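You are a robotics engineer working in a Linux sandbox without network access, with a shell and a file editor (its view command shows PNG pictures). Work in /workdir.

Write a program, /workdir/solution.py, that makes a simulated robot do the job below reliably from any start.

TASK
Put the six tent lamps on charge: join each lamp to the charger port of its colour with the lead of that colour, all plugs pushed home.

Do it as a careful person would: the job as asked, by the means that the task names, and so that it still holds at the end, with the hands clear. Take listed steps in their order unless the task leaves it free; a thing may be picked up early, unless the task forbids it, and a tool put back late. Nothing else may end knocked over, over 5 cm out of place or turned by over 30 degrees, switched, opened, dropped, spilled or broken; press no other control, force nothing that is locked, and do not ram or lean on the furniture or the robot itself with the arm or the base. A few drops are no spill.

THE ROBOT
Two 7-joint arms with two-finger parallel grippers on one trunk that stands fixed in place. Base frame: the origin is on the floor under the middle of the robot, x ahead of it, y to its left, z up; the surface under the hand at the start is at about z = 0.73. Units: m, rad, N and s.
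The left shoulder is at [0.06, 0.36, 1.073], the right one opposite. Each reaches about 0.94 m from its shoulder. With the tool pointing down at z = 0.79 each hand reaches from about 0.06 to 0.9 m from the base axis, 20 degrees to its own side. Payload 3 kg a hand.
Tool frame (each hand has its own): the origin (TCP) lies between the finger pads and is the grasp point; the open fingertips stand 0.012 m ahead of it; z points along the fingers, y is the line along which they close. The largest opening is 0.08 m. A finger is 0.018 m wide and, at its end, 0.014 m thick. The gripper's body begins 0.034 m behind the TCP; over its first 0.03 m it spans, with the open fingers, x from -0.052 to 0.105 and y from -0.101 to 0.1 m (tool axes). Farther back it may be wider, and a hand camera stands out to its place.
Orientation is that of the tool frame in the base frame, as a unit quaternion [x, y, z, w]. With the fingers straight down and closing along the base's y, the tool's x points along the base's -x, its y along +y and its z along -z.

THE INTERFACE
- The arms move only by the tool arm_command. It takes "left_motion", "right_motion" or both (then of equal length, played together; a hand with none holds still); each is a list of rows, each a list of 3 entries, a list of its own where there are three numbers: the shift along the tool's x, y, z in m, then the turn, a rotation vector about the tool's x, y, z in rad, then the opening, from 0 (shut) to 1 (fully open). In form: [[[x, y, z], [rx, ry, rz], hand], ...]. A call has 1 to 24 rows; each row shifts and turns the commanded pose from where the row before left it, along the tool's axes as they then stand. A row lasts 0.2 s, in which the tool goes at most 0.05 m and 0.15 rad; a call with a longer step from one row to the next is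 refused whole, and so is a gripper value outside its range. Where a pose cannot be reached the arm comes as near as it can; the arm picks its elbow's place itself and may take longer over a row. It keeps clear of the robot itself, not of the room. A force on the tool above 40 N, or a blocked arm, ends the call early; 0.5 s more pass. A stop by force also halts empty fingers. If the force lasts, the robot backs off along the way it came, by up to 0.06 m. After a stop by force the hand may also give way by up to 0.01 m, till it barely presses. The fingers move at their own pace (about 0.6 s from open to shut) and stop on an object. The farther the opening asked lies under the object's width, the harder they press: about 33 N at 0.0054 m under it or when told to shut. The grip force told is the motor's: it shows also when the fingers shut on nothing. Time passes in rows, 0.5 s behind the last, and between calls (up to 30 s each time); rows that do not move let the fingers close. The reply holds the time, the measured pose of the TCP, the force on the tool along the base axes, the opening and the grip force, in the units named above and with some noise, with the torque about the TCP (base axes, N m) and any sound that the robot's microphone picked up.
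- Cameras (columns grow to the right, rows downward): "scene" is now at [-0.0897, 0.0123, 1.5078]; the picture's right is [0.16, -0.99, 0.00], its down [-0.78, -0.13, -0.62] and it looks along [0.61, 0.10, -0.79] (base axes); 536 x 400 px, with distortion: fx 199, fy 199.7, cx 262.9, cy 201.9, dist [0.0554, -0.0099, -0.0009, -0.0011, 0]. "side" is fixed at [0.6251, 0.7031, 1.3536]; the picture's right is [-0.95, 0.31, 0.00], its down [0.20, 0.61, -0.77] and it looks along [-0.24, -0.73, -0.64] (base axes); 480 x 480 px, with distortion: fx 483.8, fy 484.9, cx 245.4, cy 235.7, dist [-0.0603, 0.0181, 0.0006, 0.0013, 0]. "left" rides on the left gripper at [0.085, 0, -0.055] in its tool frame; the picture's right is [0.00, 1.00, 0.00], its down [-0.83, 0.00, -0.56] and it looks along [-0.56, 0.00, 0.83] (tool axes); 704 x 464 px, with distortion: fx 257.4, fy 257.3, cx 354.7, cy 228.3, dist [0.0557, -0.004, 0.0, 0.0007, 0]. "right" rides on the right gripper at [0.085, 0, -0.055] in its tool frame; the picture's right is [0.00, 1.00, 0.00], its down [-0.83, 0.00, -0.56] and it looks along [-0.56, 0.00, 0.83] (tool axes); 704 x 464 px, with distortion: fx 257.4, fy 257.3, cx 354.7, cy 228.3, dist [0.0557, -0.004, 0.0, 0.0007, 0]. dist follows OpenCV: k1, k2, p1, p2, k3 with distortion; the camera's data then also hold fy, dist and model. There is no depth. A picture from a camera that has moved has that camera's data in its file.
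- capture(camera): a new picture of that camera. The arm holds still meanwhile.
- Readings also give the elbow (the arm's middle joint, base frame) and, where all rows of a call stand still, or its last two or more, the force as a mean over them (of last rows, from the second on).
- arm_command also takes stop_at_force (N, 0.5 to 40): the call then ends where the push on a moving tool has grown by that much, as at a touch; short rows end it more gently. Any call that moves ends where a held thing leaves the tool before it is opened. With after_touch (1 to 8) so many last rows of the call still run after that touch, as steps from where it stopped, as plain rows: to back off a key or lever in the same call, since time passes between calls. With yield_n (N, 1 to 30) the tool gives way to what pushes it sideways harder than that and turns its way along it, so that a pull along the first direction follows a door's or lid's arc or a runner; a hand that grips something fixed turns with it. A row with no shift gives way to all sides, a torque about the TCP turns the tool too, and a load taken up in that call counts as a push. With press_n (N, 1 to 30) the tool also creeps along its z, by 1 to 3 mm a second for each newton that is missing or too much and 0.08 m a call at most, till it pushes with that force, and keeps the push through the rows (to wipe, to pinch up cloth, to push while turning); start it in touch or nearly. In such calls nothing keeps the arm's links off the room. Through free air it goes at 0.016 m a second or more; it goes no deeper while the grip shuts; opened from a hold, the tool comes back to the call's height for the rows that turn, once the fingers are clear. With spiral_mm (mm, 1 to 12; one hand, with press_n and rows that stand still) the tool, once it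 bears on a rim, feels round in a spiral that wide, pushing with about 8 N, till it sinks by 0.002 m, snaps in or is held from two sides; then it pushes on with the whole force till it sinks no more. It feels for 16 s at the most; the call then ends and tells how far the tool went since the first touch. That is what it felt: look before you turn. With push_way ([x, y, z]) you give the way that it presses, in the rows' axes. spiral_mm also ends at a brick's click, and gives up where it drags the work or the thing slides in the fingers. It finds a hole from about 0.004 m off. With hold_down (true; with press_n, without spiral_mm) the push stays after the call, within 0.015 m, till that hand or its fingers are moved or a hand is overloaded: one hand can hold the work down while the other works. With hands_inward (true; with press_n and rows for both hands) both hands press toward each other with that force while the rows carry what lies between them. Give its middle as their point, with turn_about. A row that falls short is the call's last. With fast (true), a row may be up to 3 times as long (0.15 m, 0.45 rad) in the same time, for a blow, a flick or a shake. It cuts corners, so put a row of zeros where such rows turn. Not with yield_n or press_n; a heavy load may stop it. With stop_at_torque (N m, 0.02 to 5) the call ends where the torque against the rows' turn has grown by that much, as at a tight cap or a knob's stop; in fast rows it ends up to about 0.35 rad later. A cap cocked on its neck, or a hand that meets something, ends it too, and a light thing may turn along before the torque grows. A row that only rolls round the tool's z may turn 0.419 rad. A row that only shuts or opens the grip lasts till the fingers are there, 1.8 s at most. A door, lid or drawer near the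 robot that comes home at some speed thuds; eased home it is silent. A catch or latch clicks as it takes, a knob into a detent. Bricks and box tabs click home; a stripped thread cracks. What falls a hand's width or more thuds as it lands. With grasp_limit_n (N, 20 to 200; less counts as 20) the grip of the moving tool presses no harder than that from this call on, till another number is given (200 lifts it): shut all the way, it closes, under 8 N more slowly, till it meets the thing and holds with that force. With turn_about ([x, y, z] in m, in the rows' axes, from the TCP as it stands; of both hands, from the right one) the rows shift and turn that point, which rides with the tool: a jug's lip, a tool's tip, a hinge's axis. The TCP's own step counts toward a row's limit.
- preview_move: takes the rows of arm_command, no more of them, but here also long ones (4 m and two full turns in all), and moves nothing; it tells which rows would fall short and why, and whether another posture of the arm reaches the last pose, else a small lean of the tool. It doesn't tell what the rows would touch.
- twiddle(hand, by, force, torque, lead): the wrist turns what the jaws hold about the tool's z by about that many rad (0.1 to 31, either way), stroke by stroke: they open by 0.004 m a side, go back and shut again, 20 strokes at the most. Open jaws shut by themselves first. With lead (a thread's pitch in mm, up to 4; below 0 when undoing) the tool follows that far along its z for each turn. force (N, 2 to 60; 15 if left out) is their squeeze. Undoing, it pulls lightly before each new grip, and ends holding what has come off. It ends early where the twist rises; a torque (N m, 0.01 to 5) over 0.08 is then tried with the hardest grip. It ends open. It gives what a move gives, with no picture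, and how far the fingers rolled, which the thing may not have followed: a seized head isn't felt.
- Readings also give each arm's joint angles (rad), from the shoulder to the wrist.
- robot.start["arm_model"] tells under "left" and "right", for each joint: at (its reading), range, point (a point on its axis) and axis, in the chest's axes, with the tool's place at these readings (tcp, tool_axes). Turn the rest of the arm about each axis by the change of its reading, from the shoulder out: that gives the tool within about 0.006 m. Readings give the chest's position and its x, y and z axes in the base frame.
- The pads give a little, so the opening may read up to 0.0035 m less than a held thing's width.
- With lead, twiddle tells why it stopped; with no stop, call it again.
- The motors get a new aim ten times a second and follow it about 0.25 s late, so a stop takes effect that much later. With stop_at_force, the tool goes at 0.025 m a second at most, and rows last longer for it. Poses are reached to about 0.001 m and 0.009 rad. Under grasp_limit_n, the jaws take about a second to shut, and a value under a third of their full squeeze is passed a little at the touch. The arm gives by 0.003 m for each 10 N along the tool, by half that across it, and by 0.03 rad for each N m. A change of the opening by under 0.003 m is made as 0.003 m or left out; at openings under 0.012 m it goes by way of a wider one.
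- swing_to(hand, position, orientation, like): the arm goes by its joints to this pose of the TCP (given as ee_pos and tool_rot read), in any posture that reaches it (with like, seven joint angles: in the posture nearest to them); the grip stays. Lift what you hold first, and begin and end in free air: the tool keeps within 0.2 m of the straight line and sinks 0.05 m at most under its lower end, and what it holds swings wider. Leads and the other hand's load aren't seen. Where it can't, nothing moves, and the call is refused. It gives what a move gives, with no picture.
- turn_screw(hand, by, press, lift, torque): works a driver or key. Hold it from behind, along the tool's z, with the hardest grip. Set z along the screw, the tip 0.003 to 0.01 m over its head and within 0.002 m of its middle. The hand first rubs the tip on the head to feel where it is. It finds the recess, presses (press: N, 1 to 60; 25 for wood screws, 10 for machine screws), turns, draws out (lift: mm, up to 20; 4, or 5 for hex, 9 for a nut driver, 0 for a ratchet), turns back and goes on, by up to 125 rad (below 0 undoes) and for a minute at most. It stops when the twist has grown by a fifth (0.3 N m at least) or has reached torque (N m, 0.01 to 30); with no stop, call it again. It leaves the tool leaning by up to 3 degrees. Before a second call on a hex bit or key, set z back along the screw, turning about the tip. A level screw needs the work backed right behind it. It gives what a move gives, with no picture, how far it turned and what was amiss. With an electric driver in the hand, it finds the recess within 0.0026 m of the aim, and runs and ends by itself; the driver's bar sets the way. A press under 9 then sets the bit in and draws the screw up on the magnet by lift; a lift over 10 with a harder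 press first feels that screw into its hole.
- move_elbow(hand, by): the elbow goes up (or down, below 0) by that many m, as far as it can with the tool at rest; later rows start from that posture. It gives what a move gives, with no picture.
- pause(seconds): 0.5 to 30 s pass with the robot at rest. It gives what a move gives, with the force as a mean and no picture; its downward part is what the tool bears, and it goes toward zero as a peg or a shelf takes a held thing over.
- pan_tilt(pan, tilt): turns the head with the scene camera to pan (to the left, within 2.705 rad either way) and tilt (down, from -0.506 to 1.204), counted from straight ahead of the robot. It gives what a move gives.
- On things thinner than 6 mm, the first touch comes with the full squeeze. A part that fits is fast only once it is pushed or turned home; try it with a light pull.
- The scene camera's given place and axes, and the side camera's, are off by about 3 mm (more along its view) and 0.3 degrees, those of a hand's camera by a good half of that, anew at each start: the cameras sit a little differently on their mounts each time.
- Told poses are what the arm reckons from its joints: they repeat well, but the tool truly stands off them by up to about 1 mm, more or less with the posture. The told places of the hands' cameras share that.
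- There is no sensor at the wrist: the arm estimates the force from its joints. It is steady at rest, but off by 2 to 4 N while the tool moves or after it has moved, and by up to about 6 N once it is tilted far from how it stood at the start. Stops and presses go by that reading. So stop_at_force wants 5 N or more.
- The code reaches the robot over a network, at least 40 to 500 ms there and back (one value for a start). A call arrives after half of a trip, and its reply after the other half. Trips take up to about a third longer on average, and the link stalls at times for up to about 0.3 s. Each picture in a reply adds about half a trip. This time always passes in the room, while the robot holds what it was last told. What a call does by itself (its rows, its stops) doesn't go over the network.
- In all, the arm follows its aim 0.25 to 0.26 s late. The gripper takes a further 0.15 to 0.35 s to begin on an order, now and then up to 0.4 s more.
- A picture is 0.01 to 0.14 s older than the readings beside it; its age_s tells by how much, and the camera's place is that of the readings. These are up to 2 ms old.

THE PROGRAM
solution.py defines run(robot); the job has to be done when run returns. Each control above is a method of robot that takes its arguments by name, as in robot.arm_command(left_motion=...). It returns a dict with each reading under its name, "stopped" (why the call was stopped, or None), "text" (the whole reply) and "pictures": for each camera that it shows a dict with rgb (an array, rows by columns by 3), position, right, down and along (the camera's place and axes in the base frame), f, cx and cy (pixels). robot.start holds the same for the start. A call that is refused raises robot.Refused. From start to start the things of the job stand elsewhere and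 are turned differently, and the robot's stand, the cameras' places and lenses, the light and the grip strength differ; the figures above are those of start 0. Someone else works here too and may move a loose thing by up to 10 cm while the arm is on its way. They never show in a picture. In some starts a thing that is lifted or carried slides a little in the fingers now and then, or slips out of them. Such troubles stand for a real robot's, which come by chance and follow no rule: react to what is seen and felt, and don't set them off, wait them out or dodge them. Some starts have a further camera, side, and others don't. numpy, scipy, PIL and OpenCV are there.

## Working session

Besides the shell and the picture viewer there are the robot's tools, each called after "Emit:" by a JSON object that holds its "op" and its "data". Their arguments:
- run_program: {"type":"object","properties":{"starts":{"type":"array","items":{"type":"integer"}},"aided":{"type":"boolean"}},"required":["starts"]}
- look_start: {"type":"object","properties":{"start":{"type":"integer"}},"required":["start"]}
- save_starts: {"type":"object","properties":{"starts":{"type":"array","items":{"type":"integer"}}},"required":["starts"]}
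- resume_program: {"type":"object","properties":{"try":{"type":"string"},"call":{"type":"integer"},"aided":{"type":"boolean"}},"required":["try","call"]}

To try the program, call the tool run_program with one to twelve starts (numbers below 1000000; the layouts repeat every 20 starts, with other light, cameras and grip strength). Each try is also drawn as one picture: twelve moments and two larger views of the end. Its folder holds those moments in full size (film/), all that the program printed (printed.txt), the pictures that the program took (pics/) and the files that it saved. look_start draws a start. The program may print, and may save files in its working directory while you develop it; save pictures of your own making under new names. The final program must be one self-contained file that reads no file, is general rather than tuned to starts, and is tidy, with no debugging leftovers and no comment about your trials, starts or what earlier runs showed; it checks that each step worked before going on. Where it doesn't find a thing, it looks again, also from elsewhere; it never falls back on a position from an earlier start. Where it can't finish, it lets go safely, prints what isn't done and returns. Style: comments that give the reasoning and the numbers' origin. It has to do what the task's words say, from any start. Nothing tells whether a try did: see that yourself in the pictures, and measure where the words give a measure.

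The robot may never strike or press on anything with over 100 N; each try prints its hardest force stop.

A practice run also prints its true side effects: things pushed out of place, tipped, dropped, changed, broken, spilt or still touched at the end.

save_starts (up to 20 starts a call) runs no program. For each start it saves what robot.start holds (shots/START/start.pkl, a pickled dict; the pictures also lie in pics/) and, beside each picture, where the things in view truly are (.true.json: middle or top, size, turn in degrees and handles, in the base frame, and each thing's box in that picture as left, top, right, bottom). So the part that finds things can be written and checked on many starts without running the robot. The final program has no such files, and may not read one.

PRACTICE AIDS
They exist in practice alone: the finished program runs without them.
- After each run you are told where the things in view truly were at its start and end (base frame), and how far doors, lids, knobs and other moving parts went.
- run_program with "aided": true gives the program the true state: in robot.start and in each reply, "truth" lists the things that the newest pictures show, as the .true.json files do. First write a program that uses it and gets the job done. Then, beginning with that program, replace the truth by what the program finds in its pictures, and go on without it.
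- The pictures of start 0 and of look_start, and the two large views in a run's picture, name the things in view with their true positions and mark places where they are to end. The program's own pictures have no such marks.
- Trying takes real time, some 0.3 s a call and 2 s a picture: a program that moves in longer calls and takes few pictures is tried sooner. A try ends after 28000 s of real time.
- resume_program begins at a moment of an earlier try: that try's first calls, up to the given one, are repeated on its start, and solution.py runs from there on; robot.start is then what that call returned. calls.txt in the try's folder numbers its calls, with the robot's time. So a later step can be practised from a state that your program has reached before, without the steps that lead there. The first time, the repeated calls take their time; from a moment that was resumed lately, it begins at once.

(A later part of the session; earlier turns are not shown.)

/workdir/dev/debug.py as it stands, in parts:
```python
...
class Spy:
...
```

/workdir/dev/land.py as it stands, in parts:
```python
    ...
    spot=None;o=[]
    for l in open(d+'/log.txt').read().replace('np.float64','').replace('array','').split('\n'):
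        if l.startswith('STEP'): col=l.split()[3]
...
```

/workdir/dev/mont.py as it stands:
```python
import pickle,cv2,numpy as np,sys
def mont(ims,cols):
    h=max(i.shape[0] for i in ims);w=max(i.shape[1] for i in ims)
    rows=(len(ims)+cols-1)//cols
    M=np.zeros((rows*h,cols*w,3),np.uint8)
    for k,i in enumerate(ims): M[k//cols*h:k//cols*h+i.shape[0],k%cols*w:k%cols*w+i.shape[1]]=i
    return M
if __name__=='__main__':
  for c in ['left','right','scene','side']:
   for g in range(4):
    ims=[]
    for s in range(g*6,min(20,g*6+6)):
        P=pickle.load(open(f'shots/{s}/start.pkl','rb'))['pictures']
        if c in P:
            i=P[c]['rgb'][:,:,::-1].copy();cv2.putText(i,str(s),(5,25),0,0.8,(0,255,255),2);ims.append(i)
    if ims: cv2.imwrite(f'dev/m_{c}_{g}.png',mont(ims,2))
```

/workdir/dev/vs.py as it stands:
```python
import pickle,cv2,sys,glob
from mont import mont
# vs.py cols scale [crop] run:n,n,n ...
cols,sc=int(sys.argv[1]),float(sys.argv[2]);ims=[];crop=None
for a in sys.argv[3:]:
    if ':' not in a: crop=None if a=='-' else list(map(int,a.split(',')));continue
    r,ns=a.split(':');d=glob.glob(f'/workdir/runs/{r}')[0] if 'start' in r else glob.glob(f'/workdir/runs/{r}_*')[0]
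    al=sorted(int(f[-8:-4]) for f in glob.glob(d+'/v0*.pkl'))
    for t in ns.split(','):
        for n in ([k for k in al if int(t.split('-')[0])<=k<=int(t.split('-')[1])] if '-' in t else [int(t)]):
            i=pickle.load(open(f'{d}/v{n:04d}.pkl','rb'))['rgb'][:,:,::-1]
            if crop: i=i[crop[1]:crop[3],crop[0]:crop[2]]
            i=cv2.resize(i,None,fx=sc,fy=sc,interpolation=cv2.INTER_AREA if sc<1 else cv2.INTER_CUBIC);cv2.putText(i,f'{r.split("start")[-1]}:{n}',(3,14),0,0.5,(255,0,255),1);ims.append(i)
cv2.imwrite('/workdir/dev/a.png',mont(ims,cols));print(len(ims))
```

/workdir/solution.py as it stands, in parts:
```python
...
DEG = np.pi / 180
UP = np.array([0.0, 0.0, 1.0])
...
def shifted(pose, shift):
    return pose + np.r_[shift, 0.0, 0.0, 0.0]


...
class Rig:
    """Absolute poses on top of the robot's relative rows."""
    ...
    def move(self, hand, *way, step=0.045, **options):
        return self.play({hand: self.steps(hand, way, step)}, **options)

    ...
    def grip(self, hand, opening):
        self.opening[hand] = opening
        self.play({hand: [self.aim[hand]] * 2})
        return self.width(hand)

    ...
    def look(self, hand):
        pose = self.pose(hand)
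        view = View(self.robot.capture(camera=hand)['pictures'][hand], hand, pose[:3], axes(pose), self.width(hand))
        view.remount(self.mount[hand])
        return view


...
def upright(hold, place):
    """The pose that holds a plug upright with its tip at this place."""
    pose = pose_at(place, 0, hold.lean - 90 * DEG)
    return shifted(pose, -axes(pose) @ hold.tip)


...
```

```bash
cd /workdir; sed 's/q\[[^]]*\]//; s/np.float64//g' runs/015_start1/log.txt | cut -c1-260; cd dev; python3 vs.py 3 0.9 015_start1:1-99
```

```text
['stopped', 'text', 'time', 'left_ee_pos', 'left_tool_rot', 'left_ft_force', 'left_ft_torque', 'left_grip_width', 'left_grasp_force', 'left_joint angles', 'left_elbow', 'right_ee_pos', 'right_tool_rot', 'right_ft_force', 'right_ft_torque', 'right_grip_width', 
   #1 t=90/167 r [0.4588 -0.0479 1.0507 | 0 0 -0] e[-0.7  0.1  0.7] F[0.5, -1.8, -0.3] w0.0122   
y [0.     0.8192 0.5736] eye [0.4275 0.152  1.1627]
   #2 t=95/181 r [0.4291 -0.0481 1.0298 | 0 -0 35] e[-0.4 -0.1 -0.2] F[0.6, -1.2, -2.2] w0.0122   
   #2 t=95/181 l [0.4291 0.0533 1.1405 | -90 -21 0] e[ 1.6  0.3 -1.4] F[-0.4, -0.4, -0.8] w0.0202   
   look left 3
   look right 4
y [0.     0.7071 0.7071] eye [0.4275 0.1118 1.1513]
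   #5 t=97/189 r [0.4296 -0.0483 0.9995 | 0 0 45] e[ 0.1 -0.3 -0.5] F[0.2, -1.8, -2.0] w0.0122   
   #5 t=97/189 l [0.4301 0.0184 1.1126 | -90 -11 -0] e[ 2.6  0.5 -1. ] F[1.0, 0.2, -0.4] w0.0202   
   look left 6
   look right 7
y [-0.      0.7071  0.7071] eye [0.4248 0.1105 1.1526]
   #8 t=99/200 r [0.4284 -0.0480 1.0000 | -0 30 45] e[-1.1  0.   0. ] F[0.0, -1.2, -2.8] w0.0122   
   #8 t=99/200 l [0.4270 0.0172 1.1140 | -90 -11 0] e[ 2.2  0.6 -0.8] F[1.1, 0.6, 0.0] w0.0202   
   look left 9
   look right 10
   #11 t=104/217 l [0.4002 0.5495 1.1001 | 0 20 0] e[ 0.2 -0.5  0.1] F[0.0, -1.4, -0.1] w0.0202   
   #11 t=104/217 r [0.4584 -0.0484 1.0698 | 0 -0 0] e[-1.1 -0.4 -0.2] F[0.4, -2.1, 0.8] w0.0122   
   #12 t=108/232 r [0.5698 -0.2612 0.9041 | -0 -55 0] e[-1.3  0.3 -0.4] F[0.1, -0.7, 0.3] w0.0122   
   look right 13
   #14 t=110/239 r [0.5707 -0.2614 0.8589 | -0 -55 0] e[-0.4  0.1 -0.6] F[0.7, -0.8, 0.6] w0.0122   
   #15 t=111/243 r [0.5708 -0.2614 0.8560 | -0 -55 0] e[-0.3  0.1 -0.5] F[0.6, -0.7, 0.8] w0.0122   
   #16 t=112/246 r [0.5708 -0.2614 0.8561 | -0 -55 0] e[-0.3  0.1 -0.4] F[0.5, -0.7, 0.7] w0.0122   
torque [-0.1, 0.14, -0.05]
   #17 t=113/249 r [0.5708 -0.2616 0.8529 | -0 -55 0] e[-0.3 -0.1 -0.6] F[0.2, -1.0, 0.6] w0.0122   
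   #18 t=114/253 r [0.5708 -0.2616 0.8530 | -0 -55 0] e[-0.3 -0.1 -0.5] F[0.1, -1.0, 0.6] w0.0122   
torque [-0.07, 0.23, -0.06]
   #19 t=115/255 r [0.5710 -0.2617 0.8501 | -0 -55 0] e[-0.1 -0.2 -0.4] F[0.0, -2.0, 0.9] w0.0122   
   #20 t=117/257 r [0.5709 -0.2615 0.8501 | -0 -55 0] e[-0.2  0.  -0.4] F[0.4, -2.0, 0.9] w0.0122   
torque [-0.06, 0.2, 0.02]
   #21 t=118/260 r [0.5705 -0.2618 0.8484 | -0 -55 0] e[-0.6 -0.3  0.9] F[1.6, -1.5, 3.9] w0.0122   
   #22 t=119/262 r [0.5705 -0.2618 0.8484 | -0 -55 0] e[-0.6 -0.3  0.9] F[1.5, -1.6, 3.7] w0.0122   
torque [-0.01, 0.08, 0.03]
   #23 t=120/265 r [0.5707 -0.2619 0.8464 | -0 -55 0] e[-0.4 -0.4  1.9] F[1.0, -2.2, 6.9] w0.0122   
   #24 t=121/269 r [0.5706 -0.2619 0.8464 | -0 -55 0] e[-0.5 -0.4  1.9] F[1.0, -2.5, 6.9] w0.0122   
torque [0.06, 0.07, 0.13]
   #25 t=122/272 r [0.5705 -0.2619 0.8453 | -0 -56 -0] e[-0.6 -0.4  3.8] F[2.5, -1.8, 12.2] w0.0122   
   #26 t=124/275 r [0.5705 -0.2618 0.8453 | -0 -56 -0] e[-0.6 -0.3  3.8] F[2.1, -1.9, 11.9] w0.0122   
torque [0.05, 0.01, 0.08]
   #27 t=125/277 r [0.5706 -0.2617 0.8410 | -0 -55 -0] e[-0.5 -0.2  2.5] F[0.1, -2.4, 9.0] w0.0122   ['heard: snap']
   #28 t=126/280 r [0.5706 -0.2617 0.8409 | -0 -55 -0] e[-0.5 -0.2  2.4] F[0.6, -2.2, 8.7] w0.0122   
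torque [0.06, 0.07, 0.09]
   #29 t=127/282 r [0.5704 -0.2616 0.8405 | -0 -56 -0] e[-0.7 -0.1  5. ] F[2.6, -2.8, 18.0] w0.0122   
   #30 t=128/285 r [0.5703 -0.2616 0.8405 | -0 -56 -0] e[-0.8 -0.1  5. ] F[2.3, -2.9, 18.2] w0.0122   
torque [0.12, 0.03, 0.04]
   #31 t=129/287 r [0.5703 -0.2615 0.8405 | -0 -56 -0] e[-0.8  0.   8. ] F[0.4, -4.3, 24.5] w0.0122   
   #32 t=131/290 r [0.5703 -0.2613 0.8406 | -0 -56 -0] e[-0.8  0.2  8.1] F[0.5, -4.2, 24.5] w0.0122   
torque [0.1, 0.03, 0.03]
   look right 33
   #34 t=133/297 r [0.5705 -0.2614 0.8408 | -0 -56 -0] e[-0.6  0.1  8.3] F[0.2, -1.6, -0.4] w0.0241   
   #35 t=134/298 r [0.5197 -0.2616 0.8515 | -0 -55 0] e[-1.4 -0.1 -1. ] F[0.6, -1.2, -0.5] w0.0241   
   look right 36
9
```

View /workdir/dev/a.png

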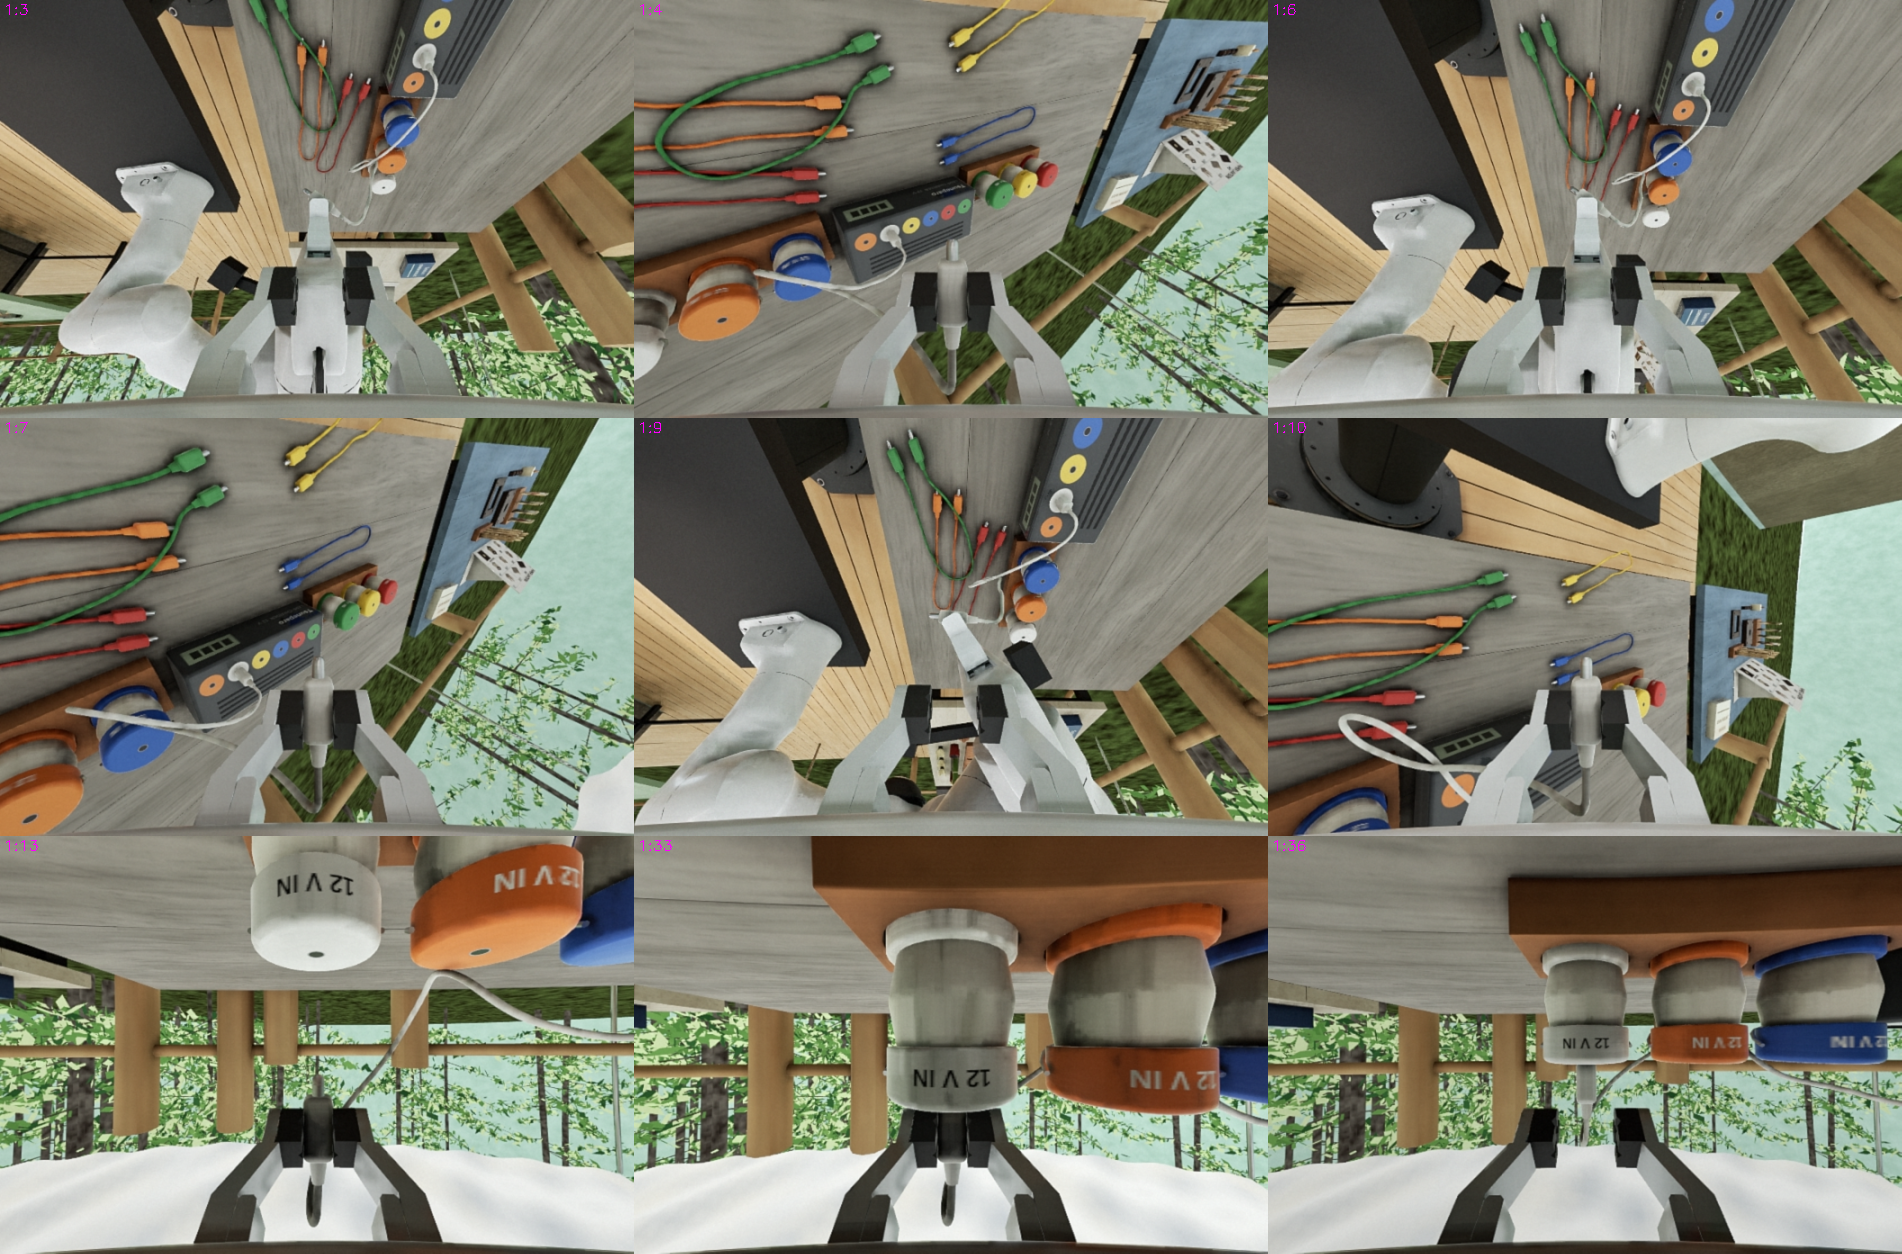

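Emit:
{"op": "resume_program", "data": {"try": "014_start0", "call": 101}}

```text
start 0: the program ran to its end; ended at 237 s after 34 calls; force stops 0; side effects: none; picture: runs/016_start0/film.png
truly, at the start (base frame, m): red lead middle [0.539, -0.05, 0.733]; red plug middle [0.534, 0.084, 0.736], turned 53.0 degrees; red plug middle [0.568, 0.082, 0.736], turned 122.0 degrees; yellow lead middle [0.377, 0.317, 0.733]; yellow plug middle [0.39, 0.184, 0.736], turned 154.0 degrees; yellow plug middle [0.423, 0.191, 0.736], turned 155.0 degrees; green lead middle [0.388, -0.038, 0.733]; green plug middle [0.385, 0.096, 0.736], turned 76.0 degrees; green plug middle [0.418, 0.093, 0.736], turned 104.0 degrees; blue lead middle [0.559, 0.311, 0.733]; blue plug middle [0.544, 0.179, 0.736], turned 22.0 degrees; blue plug middle [0.572, 0.178, 0.736], turned 9.0 degrees; orange lead middle [0.501, -0.172, 0.733]; orange plug middle [0.474, -0.04, 0.736], turned 105.0 degrees; orange plug middle [0.508, -0.038, 0.737], turned -84.0 degrees; white lead middle [0.508, 0.312, 0.733]
truly, at the end (base frame, m): red lead middle [0.539, -0.05, 0.733]; red plug middle [0.534, 0.084, 0.736], turned 53.0 degrees; red plug middle [0.568, 0.082, 0.736], turned 122.0 degrees; yellow lead middle [0.701, 0.202, 0.848]; yellow plug middle [0.631, 0.076, 0.814], turned -179.0 degrees; yellow plug middle [0.631, 0.339, 0.842], turned 0.0 degrees; green lead middle [0.693, 0.244, 0.818]; green plug middle [0.635, 0.184, 0.814], turned 1.0 degrees; green plug middle [0.63, 0.267, 0.838], turned -179.0 degrees; blue lead middle [0.56, 0.311, 0.733]; blue plug middle [0.544, 0.179, 0.736], turned 22.0 degrees; blue plug middle [0.572, 0.178, 0.736], turned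 9.0 degrees; orange lead middle [0.501, -0.172, 0.733]; orange plug middle [0.474, -0.04, 0.736], turned 105.0 degrees; orange plug middle [0.508, -0.038, 0.737], turned -84.0 degrees; white lead middle [0.508, 0.312, 0.733]
```

Emit:
{"op": "resume_program", "data": {"try": "014_start2", "call": 56}}

```text
start 2: the program ran to its end; ended at 129 s after 36 calls; force stops 0; side effects: none; picture: runs/017_start2/film.png
truly, at the start (base frame, m): red lead middle [0.708, -0.139, 0.733]; red plug middle [0.681, -0.008, 0.736], turned 123.0 degrees; red plug middle [0.715, -0.005, 0.736], turned 60.0 degrees; yellow lead middle [0.57, 0.23, 0.733]; yellow plug middle [0.55, 0.098, 0.736], turned -124.0 degrees; yellow plug middle [0.584, 0.097, 0.736], turned 91.0 degrees; green lead middle [0.578, -0.18, 0.734]; green plug middle [0.532, -0.053, 0.736], turned 101.0 degrees; green plug middle [0.564, -0.048, 0.736], turned 76.0 degrees; blue lead middle [0.696, 0.242, 0.733]; blue plug middle [0.679, 0.109, 0.736], turned -93.0 degrees; blue plug middle [0.713, 0.109, 0.736], turned -80.0 degrees; orange lead middle [0.558, -0.198, 0.733]; orange plug middle [0.622, -0.081, 0.737], turned -119.0 degrees; orange plug middle [0.65, -0.1, 0.736], turned 27.0 degrees; white lead middle [0.586, 0.292, 0.734]
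truly, at the end (base frame, m): red lead middle [0.708, -0.139, 0.733]; red plug middle [0.681, -0.008, 0.736], turned 30.0 degrees; red plug middle [0.715, -0.005, 0.736], turned 60.0 degrees; yellow lead middle [0.57, 0.23, 0.733]; yellow plug middle [0.55, 0.098, 0.736], turned -124.0 degrees; yellow plug middle [0.584, 0.097, 0.736], turned 91.0 degrees; green lead middle [0.821, 0.206, 0.818]; green plug middle [0.775, 0.133, 0.814], turned 0.0 degrees; green plug middle [0.779, 0.217, 0.843], turned 179.0 degrees; blue lead middle [0.696, 0.242, 0.733]; blue plug middle [0.679, 0.109, 0.736], turned -93.0 degrees; blue plug middle [0.713, 0.109, 0.736], turned -80.0 degrees; orange lead middle [0.565, -0.203, 0.733]; orange plug middle [0.622, -0.081, 0.736], turned 135.0 degrees; orange plug middle [0.65, -0.1, 0.736], turned -176.0 degrees; white lead middle [0.586, 0.292, 0.734]
```

```bash
cd /workdir; for r in 016 017; do sed 's/q\[[^]]*\]//; s/np.float64//g' runs/${r}_*/log.txt | sed -n '/look .* 13/,$p' | cut -c1-200 | grep -v torque| awk 'NR%2==1 || /heard|stopped/'; done; cd dev; python3 vs.py 3 3 280,140,460,300 015_start1:3,6,9 016_start0:3,6,9 017_start2:3,6,9
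```

```text
   look left 13
   #15 t=218/464 l [0.6166 0.3392 0.8584 | 0 -55 0] e[-1.  -0.7 -0.8] F[1.5, 2.1, 3.5] w0.0124   
   #17 t=220/467 l [0.6166 0.3390 0.8558 | 0 -55 0] e[-1.  -0.9 -0.4] F[0.2, 2.1, 3.4] w0.0124   
   #19 t=222/472 l [0.6167 0.3390 0.8521 | 0 -55 0] e[-0.9 -0.9 -1.1] F[0.5, 2.0, 3.5] w0.0124   
   #21 t=224/477 l [0.6170 0.3397 0.8509 | 0 -55 0] e[-0.6 -0.2  0.7] F[1.5, 2.9, 5.6] w0.0124   
   #23 t=226/480 l [0.6169 0.3397 0.8488 | 0 -55 0] e[-0.7 -0.2  1.6] F[1.5, 1.3, 10.4] w0.0124   
   #25 t=229/484 l [0.6170 0.3397 0.8481 | 0 -55 0] e[-0.6 -0.2  3.9] F[1.2, 2.7, 15.5] w0.0124   
   #27 t=231/488 l [0.6167 0.3395 0.8474 | 0 -56 0] e[-0.9 -0.4  6.2] F[1.2, 2.1, 22.7] w0.0124   
   #29 t=233/493 l [0.6167 0.3394 0.8465 | 0 -56 0] e[-0.9 -0.5  8.3] F[0.7, 2.1, 28.6] w0.0124   
   look left 31
   #33 t=237/503 l [0.5664 0.3389 0.8577 | -0 -55 -0] e[-1.2 -1.  -0.5] F[2.1, 2.3, 2.5] w0.0244   
   look left 13
   #15 t=109/233 l [0.7692 0.2162 0.8567 | 0 -55 -0] e[-0.1  0.2  0.2] F[-3.7, 2.4, 2.8] w0.0124   
   #17 t=111/236 l [0.7692 0.2161 0.8532 | 0 -55 -0] e[-0.1  0.1 -0.3] F[-1.7, 1.9, 2.5] w0.0124   
   #19 t=113/239 l [0.7693 0.2162 0.8503 | 0 -55 -0] e[ 0.   0.2 -0.2] F[-1.6, 0.5, 1.5] w0.0124   
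   #21 t=115/244 l [0.7692 0.2161 0.8468 | 0 -55 -0] e[-0.1  0.1 -0.7] F[-1.1, 0.4, 2.7] w0.0124   
   #23 t=117/248 l [0.7691 0.2161 0.8440 | 0 -55 -0] e[-0.2  0.1 -0.5] F[-1.6, 0.9, 2.1] w0.0124   
   #25 t=119/252 l [0.7690 0.2162 0.8426 | 0 -55 -0] e[-0.3  0.2  1.1] F[-0.5, 0.5, 5.5] w0.0124   
   #27 t=121/256 l [0.7696 0.2170 0.8409 | 0 -56 0] e[0.3 1.  2.4] F[-0.5, 2.3, 7.7] w0.0124   
   #29 t=123/261 l [0.7704 0.2172 0.8388 | 0 -56 0] e[1.1 1.2 3.3] F[-0.3, 2.7, 10.9] w0.0124   
   #31 t=125/266 l [0.7700 0.2171 0.8385 | 0 -56 0] e[0.7 1.1 6. ] F[-1.2, 2.9, 16.9] w0.0124   
   look left 33
   #35 t=129/275 l [0.7183 0.2163 0.8523 | 0 -55 -0] e[-1.   0.3 -0.2] F[-2.3, 0.3, 2.1] w0.0244   
9
```

View /workdir/dev/a.png

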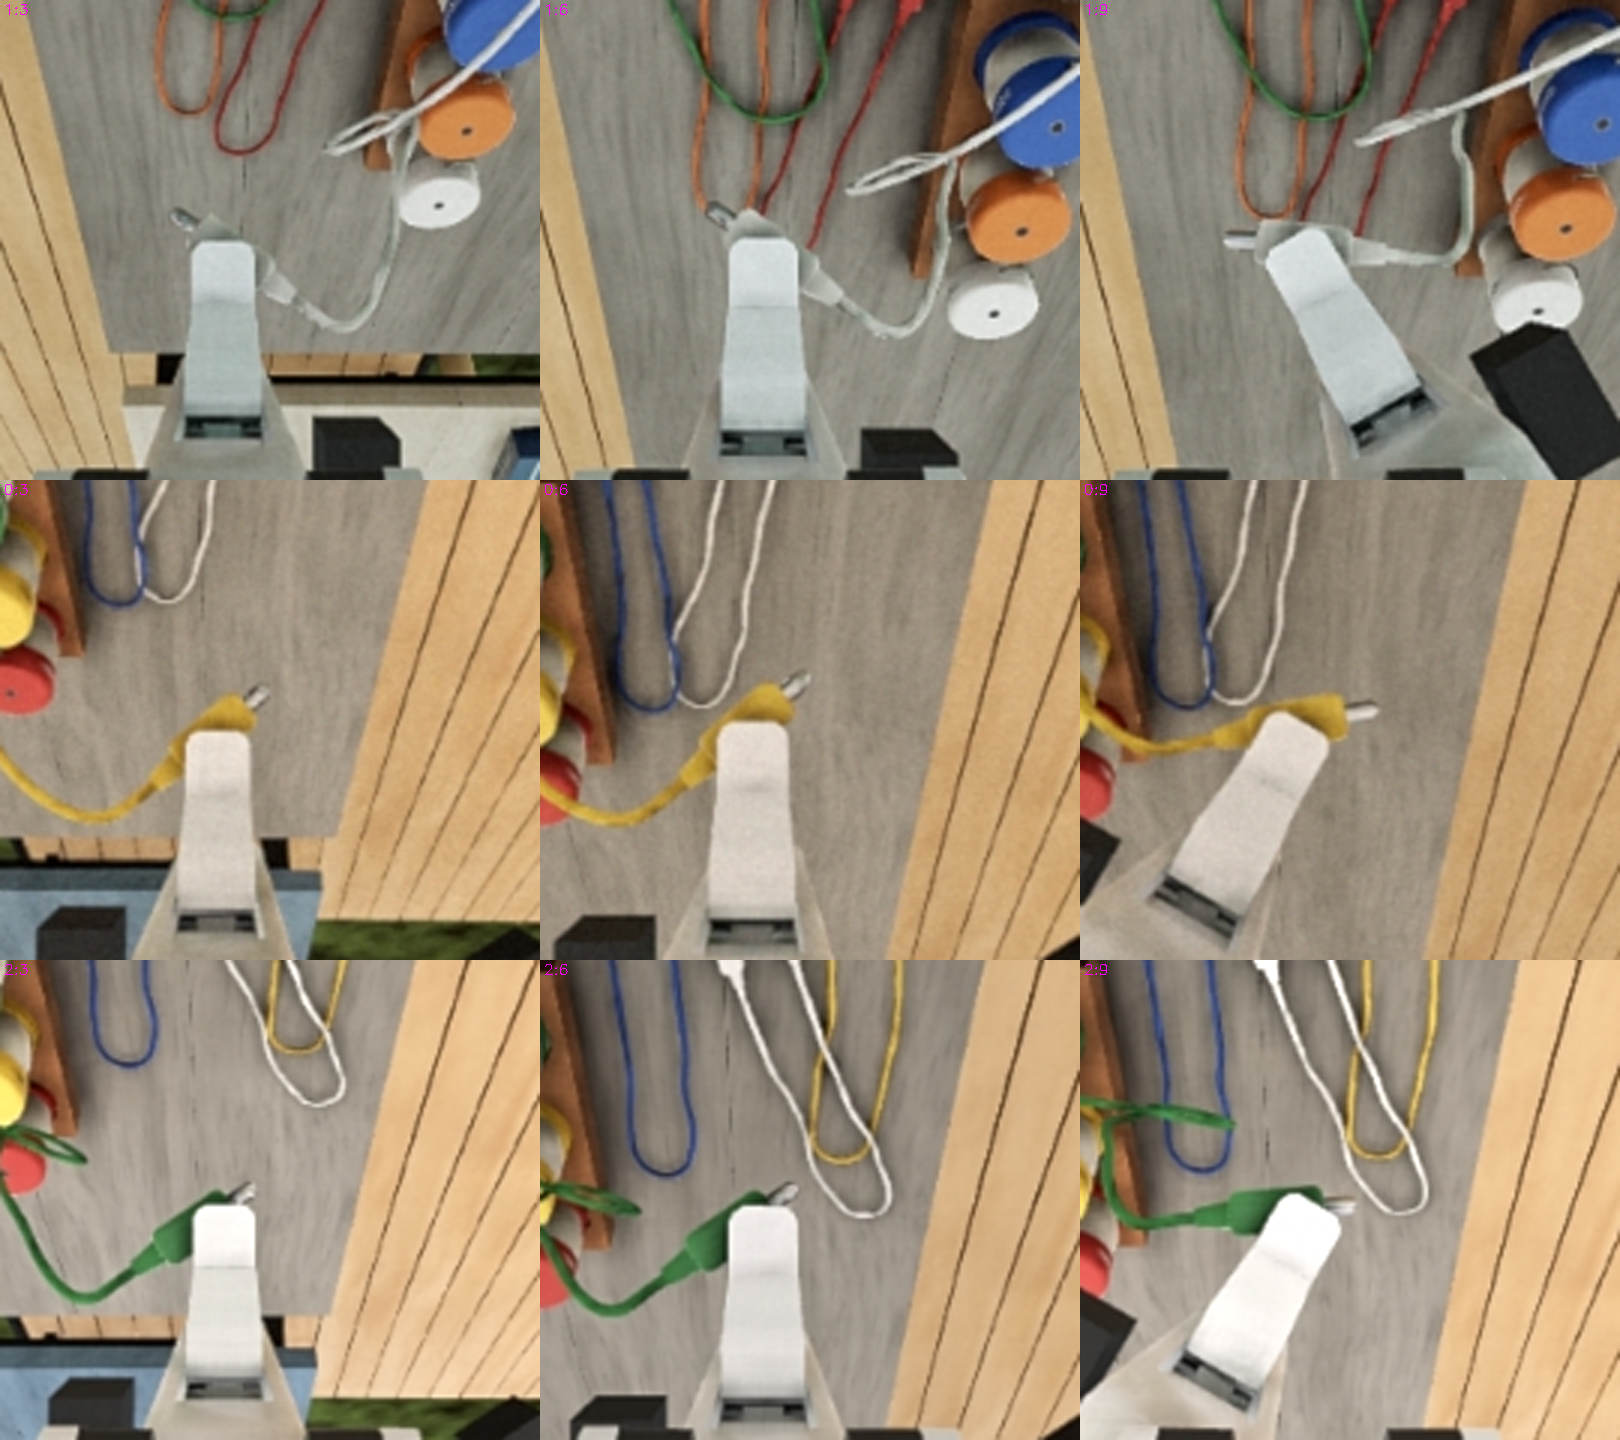

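```bash
cd /workdir/dev; python3 vs.py 3 2.2 220,120,500,400 016_start0:13,31,34 017_start2:13,33,36; cp a.png b.png; ls ../runs/016_start0/film ../runs/016_start0/pics; cat ../shots/0/pics/000_left.true.json | head -60
```

```text
6
../runs/016_start0/film:
00_0s.png
01_24s.png
02_36s.png
03_54s.png
04_75s.png
05_91s.png
06_116s.png
07_130s.png
08_154s.png
09_182s.png
10_203s.png
11_237s.png

../runs/016_start0/pics:
127_left.json
127_left.png
130_right.json
130_right.png
131_left.json
131_left.png
134_right.json
134_right.png
135_left.json
135_left.png
137_right.json
137_right.png
138_left.json
138_left.png
142_left.json
142_left.png
161_left.json
161_left.png
164_left.json
164_left.png
{"time_s": 0.0, "things": [{"name": "red lead", "centre": [0.539, -0.05, 0.733], "corners": [[0.566, 0.061, 0.736], [0.532, 0.063, 0.736], [0.517, -0.146, 0.735], [0.542, -0.148, 0.735]], "top_z": 0.736, "box": [90, 157, 251, 197]}, {"name": "red plug", "centre": [0.534, 0.084, 0.736], "size": [0.013, 0.013, 0.046], "yaw": 53.0, "tilt": 90, "foot_top_z": [0.73, 0.743], "box": [247, 171, 281, 182]}, {"name": "red plug", "centre": [0.568, 0.082, 0.736], "size": [0.013, 0.013, 0.046], "yaw": 122.0, "tilt": 90, "foot_top_z": [0.73, 0.743], "box": [251, 191, 283, 203]}, {"name": "yellow lead", "centre": [0.377, 0.317, 0.733], "corners": [[0.418, 0.212, 0.736], [0.372, 0.414, 0.732], [0.342, 0.41, 0.732], [0.385, 0.204, 0.736]], "top_z": 0.736, "box": [344, -11, 550, 88]}, {"name": "yellow plug", "centre": [0.39, 0.184, 0.736], "size": [0.013, 0.013, 0.046], "yaw": 154.0, "tilt": 90, "foot_top_z": [0.73, 0.743], "box": [305, 48, 345, 67]}, {"name": "yellow plug", "centre": [0.423, 0.191, 0.736], "size": [0.013, 0.013, 0.046], "yaw": 155.0, "tilt": 90, "foot_top_z": [0.73, 0.743], "box": [315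, 82, 352, 100]}, {"name": "green lead", "centre": [0.388, -0.038, 0.733], "corners": [[0.416, 0.072, 0.736], [0.382, 0.075, 0.736], [0.367, -0.138, 0.732], [0.393, -0.14, 0.732]], "top_z": 0.736, "box": [10, 11, 230, 85]}, {"name": "green plug", "centre": [0.385, 0.096, 0.736], "size": [0.013, 0.013, 0.046], "yaw": 76.0, "tilt": 90, "foot_top_z": [0.73, 0.743], "box": [224, 42, 268, 60]}, {"name": "green plug", "centre": [0.418, 0.093, 0.736], "size": [0.013, 0.013, 0.046], "yaw": 104.0, "tilt": 90, "foot_top_z": [0.73, 0.743], "box": [230, 78, 271, 94]}, {"name": "blue lead", "centre": [0.559, 0.311, 0.733], "corners": [[0.577, 0.41, 0.732], [0.552, 0.413, 0.735], [0.546, 0.2, 0.737], [0.571, 0.199, 0.736]], "top_z": 0.737, "box": [344, 178, 487, 205]}, {"name": "blue plug", "centre": [0.544, 0.179, 0.736], "size": [0.013, 0.013, 0.046], "yaw": 22.0, "tilt": 90, "foot_top_z": [0.73, 0.743], "box": [314, 177, 345, 189]}, {"name": "blue plug", "centre": [0.572, 0.178, 0.736], "size": [0.013, 0.013, 0.046], "yaw": 9.0, "tilt": 90, "foot_top_z": [0.73, 0.743], "box": [314, 194, 344, 205]}, {"name": "orange lead", "centre": [0.501, -0.172, 0.733], "corners": [[0.518, -0.273, 0.732], [0.511, -0.059, 0.737], [0.476, -0.061, 0.736], [0.493, -0.271, 0.732]], "top_z": 0.737, "box": [-24, 127, 154, 169]}, {"name": "orange plug", "centre": [0.474, -0.04, 0.736], "size": [0.013, 0.013, 0.046], "yaw": 105.0, "tilt": 90, "foot_top_z": [0.73, 0.743], "box": [139, 125, 178, 139]}, {"name": "orange plug", "centre": [0.508, -0.038, 0.737], "size": [0.013, 0.013, 0.046], "yaw": -84.0, "tilt": 90, "foot_top_z": [0.73, 0.743], "box": [153, 151, 189, 165]}, {"name": "white lead", "centre": [0.508, 0.312, 0.733], "corners": [[0.543, 0.403, 0.732], [0.519, 0.411, 0.732], [0.468, 0.207, 0.736],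 [0.499, 0.2, 0.736]], "top_z": 0.736, "box": [344, 128, 491, 184]}]}
```

View /workdir/dev/b.png

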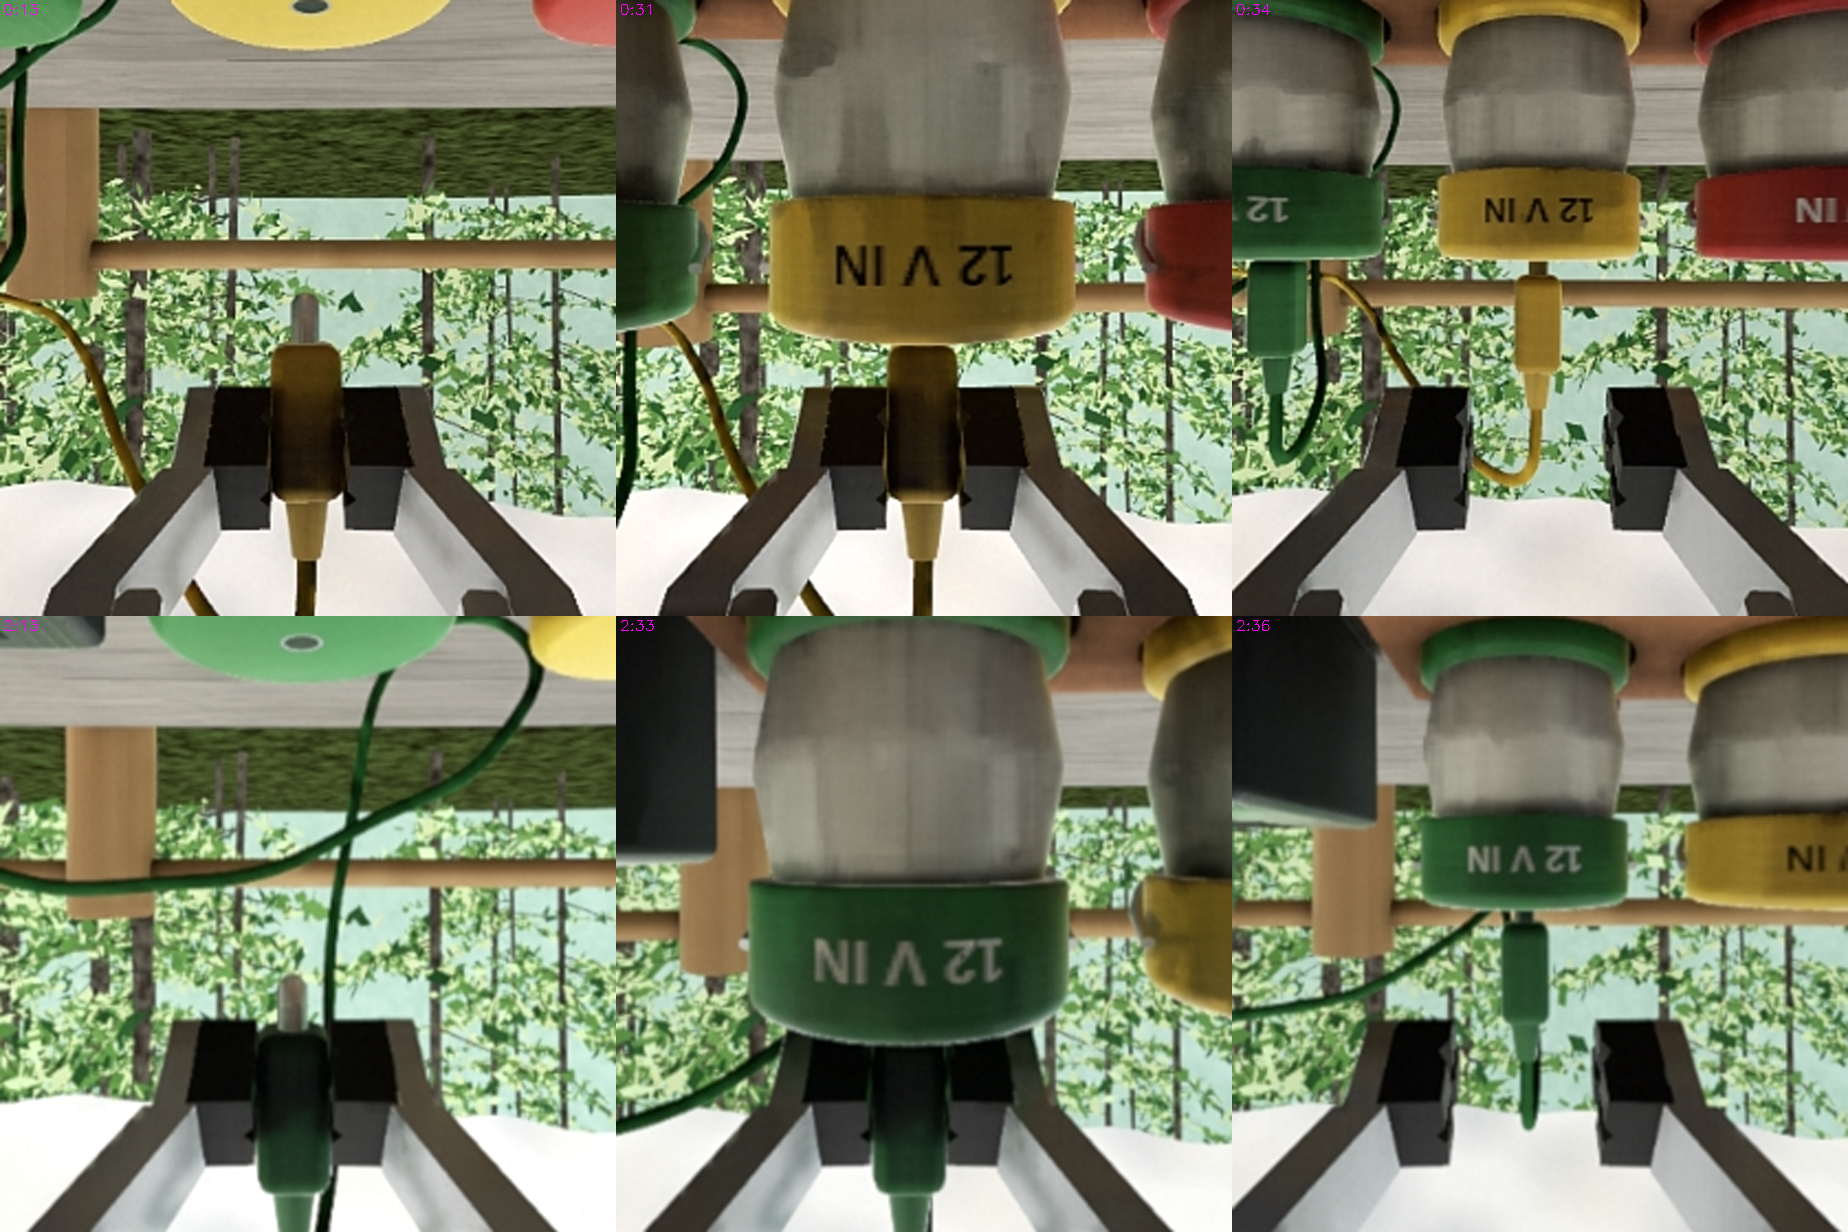

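```bash
cd /workdir; cat > dev/exp5.py <<'E'
def run(robot):
    robot = Spy(robot); rig = Rig(robot)
    hand = 'left'
    hole = np.array([0.631, 0.339, 0.824]) if robot.start['left_ee_pos'][0] < 0.7 else np.array([0.779, 0.217, 0.824])
    rig.opening = {hand: 0.02, 'right': 0.02}
    hold = Record(tip=np.array([0.0125, 0, 0.0255]), lean=45 * DEG)
    g = upright(hold, hole - 0.005 * UP)
    rig.move(hand, g, step=0.01); rig.look(hand)
    rig.grip(hand, 0); rig.look(hand)
    for k in range(9):
        rig.move(hand, shifted(rig.aim[hand], -0.002 * UP), rig.aim[hand] + [0, 0, -0.002, 0, 0, 0], rig.aim[hand] + [0, 0, -0.002, 0, 0, 0], step=0.003)
        if rig.reading[hand + '_ft_force'][2] > 34 or rig.sounds: break
    rig.grip(hand, 0.024)
    rig.move(hand, shifted(rig.aim[hand], [-0.05, 0, 0.02])); rig.look(hand)
E
cat src/[a-y]_*.py dev/debug.py dev/exp5.py > solution.py; python3 -m py_compile solution.py; tail -8 runs/016_start0/calls.txt | cut -c1-150;  tail -5 runs/017_start2/calls.txt | cut -c1-150
```

```text
128 230.8 s arm_command
129 232.0 s arm_command
130 232.8 s arm_command
131 234.1 s arm_command
132 234.2 s capture
133 236.2 s arm_command
134 237.2 s arm_command
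135 237.4 s capture
88 126.1 s arm_command
89 126.2 s capture
90 128.2 s arm_command
91 129.2 s arm_command
92 129.3 s capture
```

Emit:
{"op": "resume_program", "data": {"try": "016_start0", "call": 135}}

```text
start 0: the program ran to its end; ended at 249 s after 11 calls; force stops 0; side effects: none; picture: runs/018_start0/film.png
truly, at the start (base frame, m): red lead middle [0.539, -0.05, 0.733]; red plug middle [0.534, 0.084, 0.736], turned 53.0 degrees; red plug middle [0.568, 0.082, 0.736], turned 122.0 degrees; yellow lead middle [0.377, 0.317, 0.733]; yellow plug middle [0.39, 0.184, 0.736], turned 154.0 degrees; yellow plug middle [0.423, 0.191, 0.736], turned 155.0 degrees; green lead middle [0.388, -0.038, 0.733]; green plug middle [0.385, 0.096, 0.736], turned 76.0 degrees; green plug middle [0.418, 0.093, 0.736], turned 104.0 degrees; blue lead middle [0.559, 0.311, 0.733]; blue plug middle [0.544, 0.179, 0.736], turned 22.0 degrees; blue plug middle [0.572, 0.178, 0.736], turned 9.0 degrees; orange lead middle [0.501, -0.172, 0.733]; orange plug middle [0.474, -0.04, 0.736], turned 105.0 degrees; orange plug middle [0.508, -0.038, 0.737], turned -84.0 degrees; white lead middle [0.508, 0.312, 0.733]
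truly, at the end (base frame, m): red lead middle [0.539, -0.05, 0.733]; red plug middle [0.534, 0.084, 0.736], turned 53.0 degrees; red plug middle [0.568, 0.082, 0.736], turned 122.0 degrees; yellow lead middle [0.701, 0.203, 0.846]; yellow plug middle [0.631, 0.076, 0.814], turned -179.0 degrees; yellow plug middle [0.631, 0.339, 0.838], turned -1.0 degrees; green lead middle [0.693, 0.244, 0.818]; green plug middle [0.635, 0.184, 0.814], turned 1.0 degrees; green plug middle [0.63, 0.267, 0.838], turned -179.0 degrees; blue lead middle [0.56, 0.311, 0.733]; blue plug middle [0.572, 0.178, 0.736], turned 9.0 degrees; orange lead middle [0.501, -0.172, 0.733]; orange plug middle [0.474, -0.04, 0.736], turned 105.0 degrees; orange plug middle [0.508, -0.038, 0.737], turned -84.0 degrees; white lead middle [0.508, 0.312, 0.733]; yellow tent lamp middle [0.631, 0.339, 0.781], turned -90.0 degrees
```

Emit:
{"op": "resume_program", "data": {"try": "017_start2", "call": 92}}

```text
start 2: the program ran to its end; ended at 142 s after 12 calls; force stops 0; side effects: none; picture: runs/019_start2/film.png
truly, at the start (base frame, m): red lead middle [0.708, -0.139, 0.733]; red plug middle [0.681, -0.008, 0.736], turned 123.0 degrees; red plug middle [0.715, -0.005, 0.736], turned 60.0 degrees; yellow lead middle [0.57, 0.23, 0.733]; yellow plug middle [0.55, 0.098, 0.736], turned -124.0 degrees; yellow plug middle [0.584, 0.097, 0.736], turned 91.0 degrees; green lead middle [0.578, -0.18, 0.734]; green plug middle [0.532, -0.053, 0.736], turned 101.0 degrees; green plug middle [0.564, -0.048, 0.736], turned 76.0 degrees; blue lead middle [0.696, 0.242, 0.733]; blue plug middle [0.679, 0.109, 0.736], turned -93.0 degrees; blue plug middle [0.713, 0.109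, 0.736], turned -80.0 degrees; orange lead middle [0.558, -0.198, 0.733]; orange plug middle [0.622, -0.081, 0.737], turned -119.0 degrees; orange plug middle [0.65, -0.1, 0.736], turned 27.0 degrees; white lead middle [0.586, 0.292, 0.734]
truly, at the end (base frame, m): red lead middle [0.708, -0.139, 0.733]; red plug middle [0.681, -0.008, 0.736], turned 30.0 degrees; red plug middle [0.715, -0.005, 0.736], turned 60.0 degrees; yellow lead middle [0.57, 0.23, 0.733]; yellow plug middle [0.55, 0.098, 0.736], turned -124.0 degrees; yellow plug middle [0.584, 0.097, 0.736], turned 91.0 degrees; green lead middle [0.822, 0.206, 0.816]; green plug middle [0.775, 0.133, 0.814], turned 0.0 degrees; green plug middle [0.779, 0.216, 0.838], turned 180.0 degrees; blue lead middle [0.696, 0.242, 0.733]; blue plug middle [0.679, 0.109, 0.736], turned -93.0 degrees; blue plug middle [0.713, 0.109, 0.736], turned -80.0 degrees; orange lead middle [0.565, -0.203, 0.733]; orange plug middle [0.622, -0.081, 0.736], turned 135.0 degrees; orange plug middle [0.65, -0.1, 0.736], turned -176.0 degrees; white lead middle [0.586, 0.292, 0.734]
```

```bash
cd /workdir; for r in 018 019; do sed 's/q\[[^]]*\]//; s/np.float64//g' runs/${r}_*/log.txt | cut -c1-200; done; cd dev; python3 vs.py 3 1.2 100,80,604,420 018_start0:1-99 019_start2:1-99; python3 vs.py 4 0.66 014_start2:2-21; cp a.png b.png
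```

```text
   #1 t=239/161 l [0.6220 0.3398 0.8458 | 0 -45 0] e[ 0.2  0.8 -0.1] F[0.0, 0.9, 1.6] w0.0204   
   look left 2
   #3 t=240/166 l [0.6223 0.3400 0.8465 | 0 -45 0] e[0.5 1.  0.6] F[0.0, 1.5, 1.7] w0.0124   
   look left 4
   #5 t=242/172 l [0.6223 0.3400 0.8465 | 0 -45 0] e[0.5 1.  2.6] F[0.0, 1.1, 7.0] w0.0124   
   #6 t=243/175 l [0.6222 0.3400 0.8464 | 0 -45 0] e[0.4 1.  4.5] F[0.0, 0.8, 12.1] w0.0124   
   #7 t=244/178 l [0.6222 0.3398 0.8458 | 0 -45 0] e[0.4 0.8 5.9] F[0.0, 0.7, 17.4] w0.0124   
   #8 t=246/182 l [0.6222 0.3398 0.8417 | 0 -45 0] e[0.4 0.8 3.8] F[0.4, 0.8, 13.3] w0.0124   ['heard: snap']
   #9 t=247/186 l [0.6221 0.3397 0.8417 | 0 -45 0] e[0.3 0.7 3.8] F[0.5, 1.3, 2.5] w0.0244   
   #10 t=248/188 l [0.5722 0.3394 0.8580 | 0 -45 -0] e[0.4 0.4 0.1] F[0.6, 2.0, 1.9] w0.0244   
   look left 11
   #1 t=131/135 l [0.7698 0.2150 0.8451 | -0 -45 -0] e[-0.  -2.  -0.8] F[-3.0, 1.1, -0.2] w0.0204   
   look left 2
   #3 t=133/139 l [0.7700 0.2158 0.8456 | -0 -45 -0] e[ 0.2 -1.2 -0.3] F[-2.9, 1.7, 0.1] w0.0124   
   look left 4
   #5 t=134/144 l [0.7698 0.2165 0.8451 | -0 -45 0] e[-0.  -0.5  1.2] F[-3.6, 2.2, 4.1] w0.0124   
   #6 t=135/147 l [0.7700 0.2162 0.8452 | -0 -45 0] e[ 0.2 -0.8  3.3] F[-3.6, 3.3, 6.5] w0.0124   
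   #7 t=137/151 l [0.7700 0.2162 0.8450 | -0 -45 1] e[ 0.2 -0.8  5.1] F[-3.8, 3.7, 10.5] w0.0124   
   #8 t=138/154 l [0.7703 0.2163 0.8447 | -0 -45 1] e[ 0.5 -0.7  6.8] F[-4.7, 3.9, 13.9] w0.0124   
   #9 t=139/157 l [0.7701 0.2166 0.8402 | -0 -45 0] e[ 0.3 -0.4  4.3] F[-3.0, 3.8, 11.3] w0.0124   ['heard: snap']
   #10 t=141/160 l [0.7700 0.2168 0.8402 | -0 -45 0] e[ 0.2 -0.2  4.3] F[-1.4, 1.1, 2.7] w0.0244   
   #11 t=142/161 l [0.7197 0.2161 0.8561 | -0 -45 0] e[-0.1 -0.9  0.2] F[0.2, 2.2, 0.1] w0.0244   
   look left 12
6
14
```

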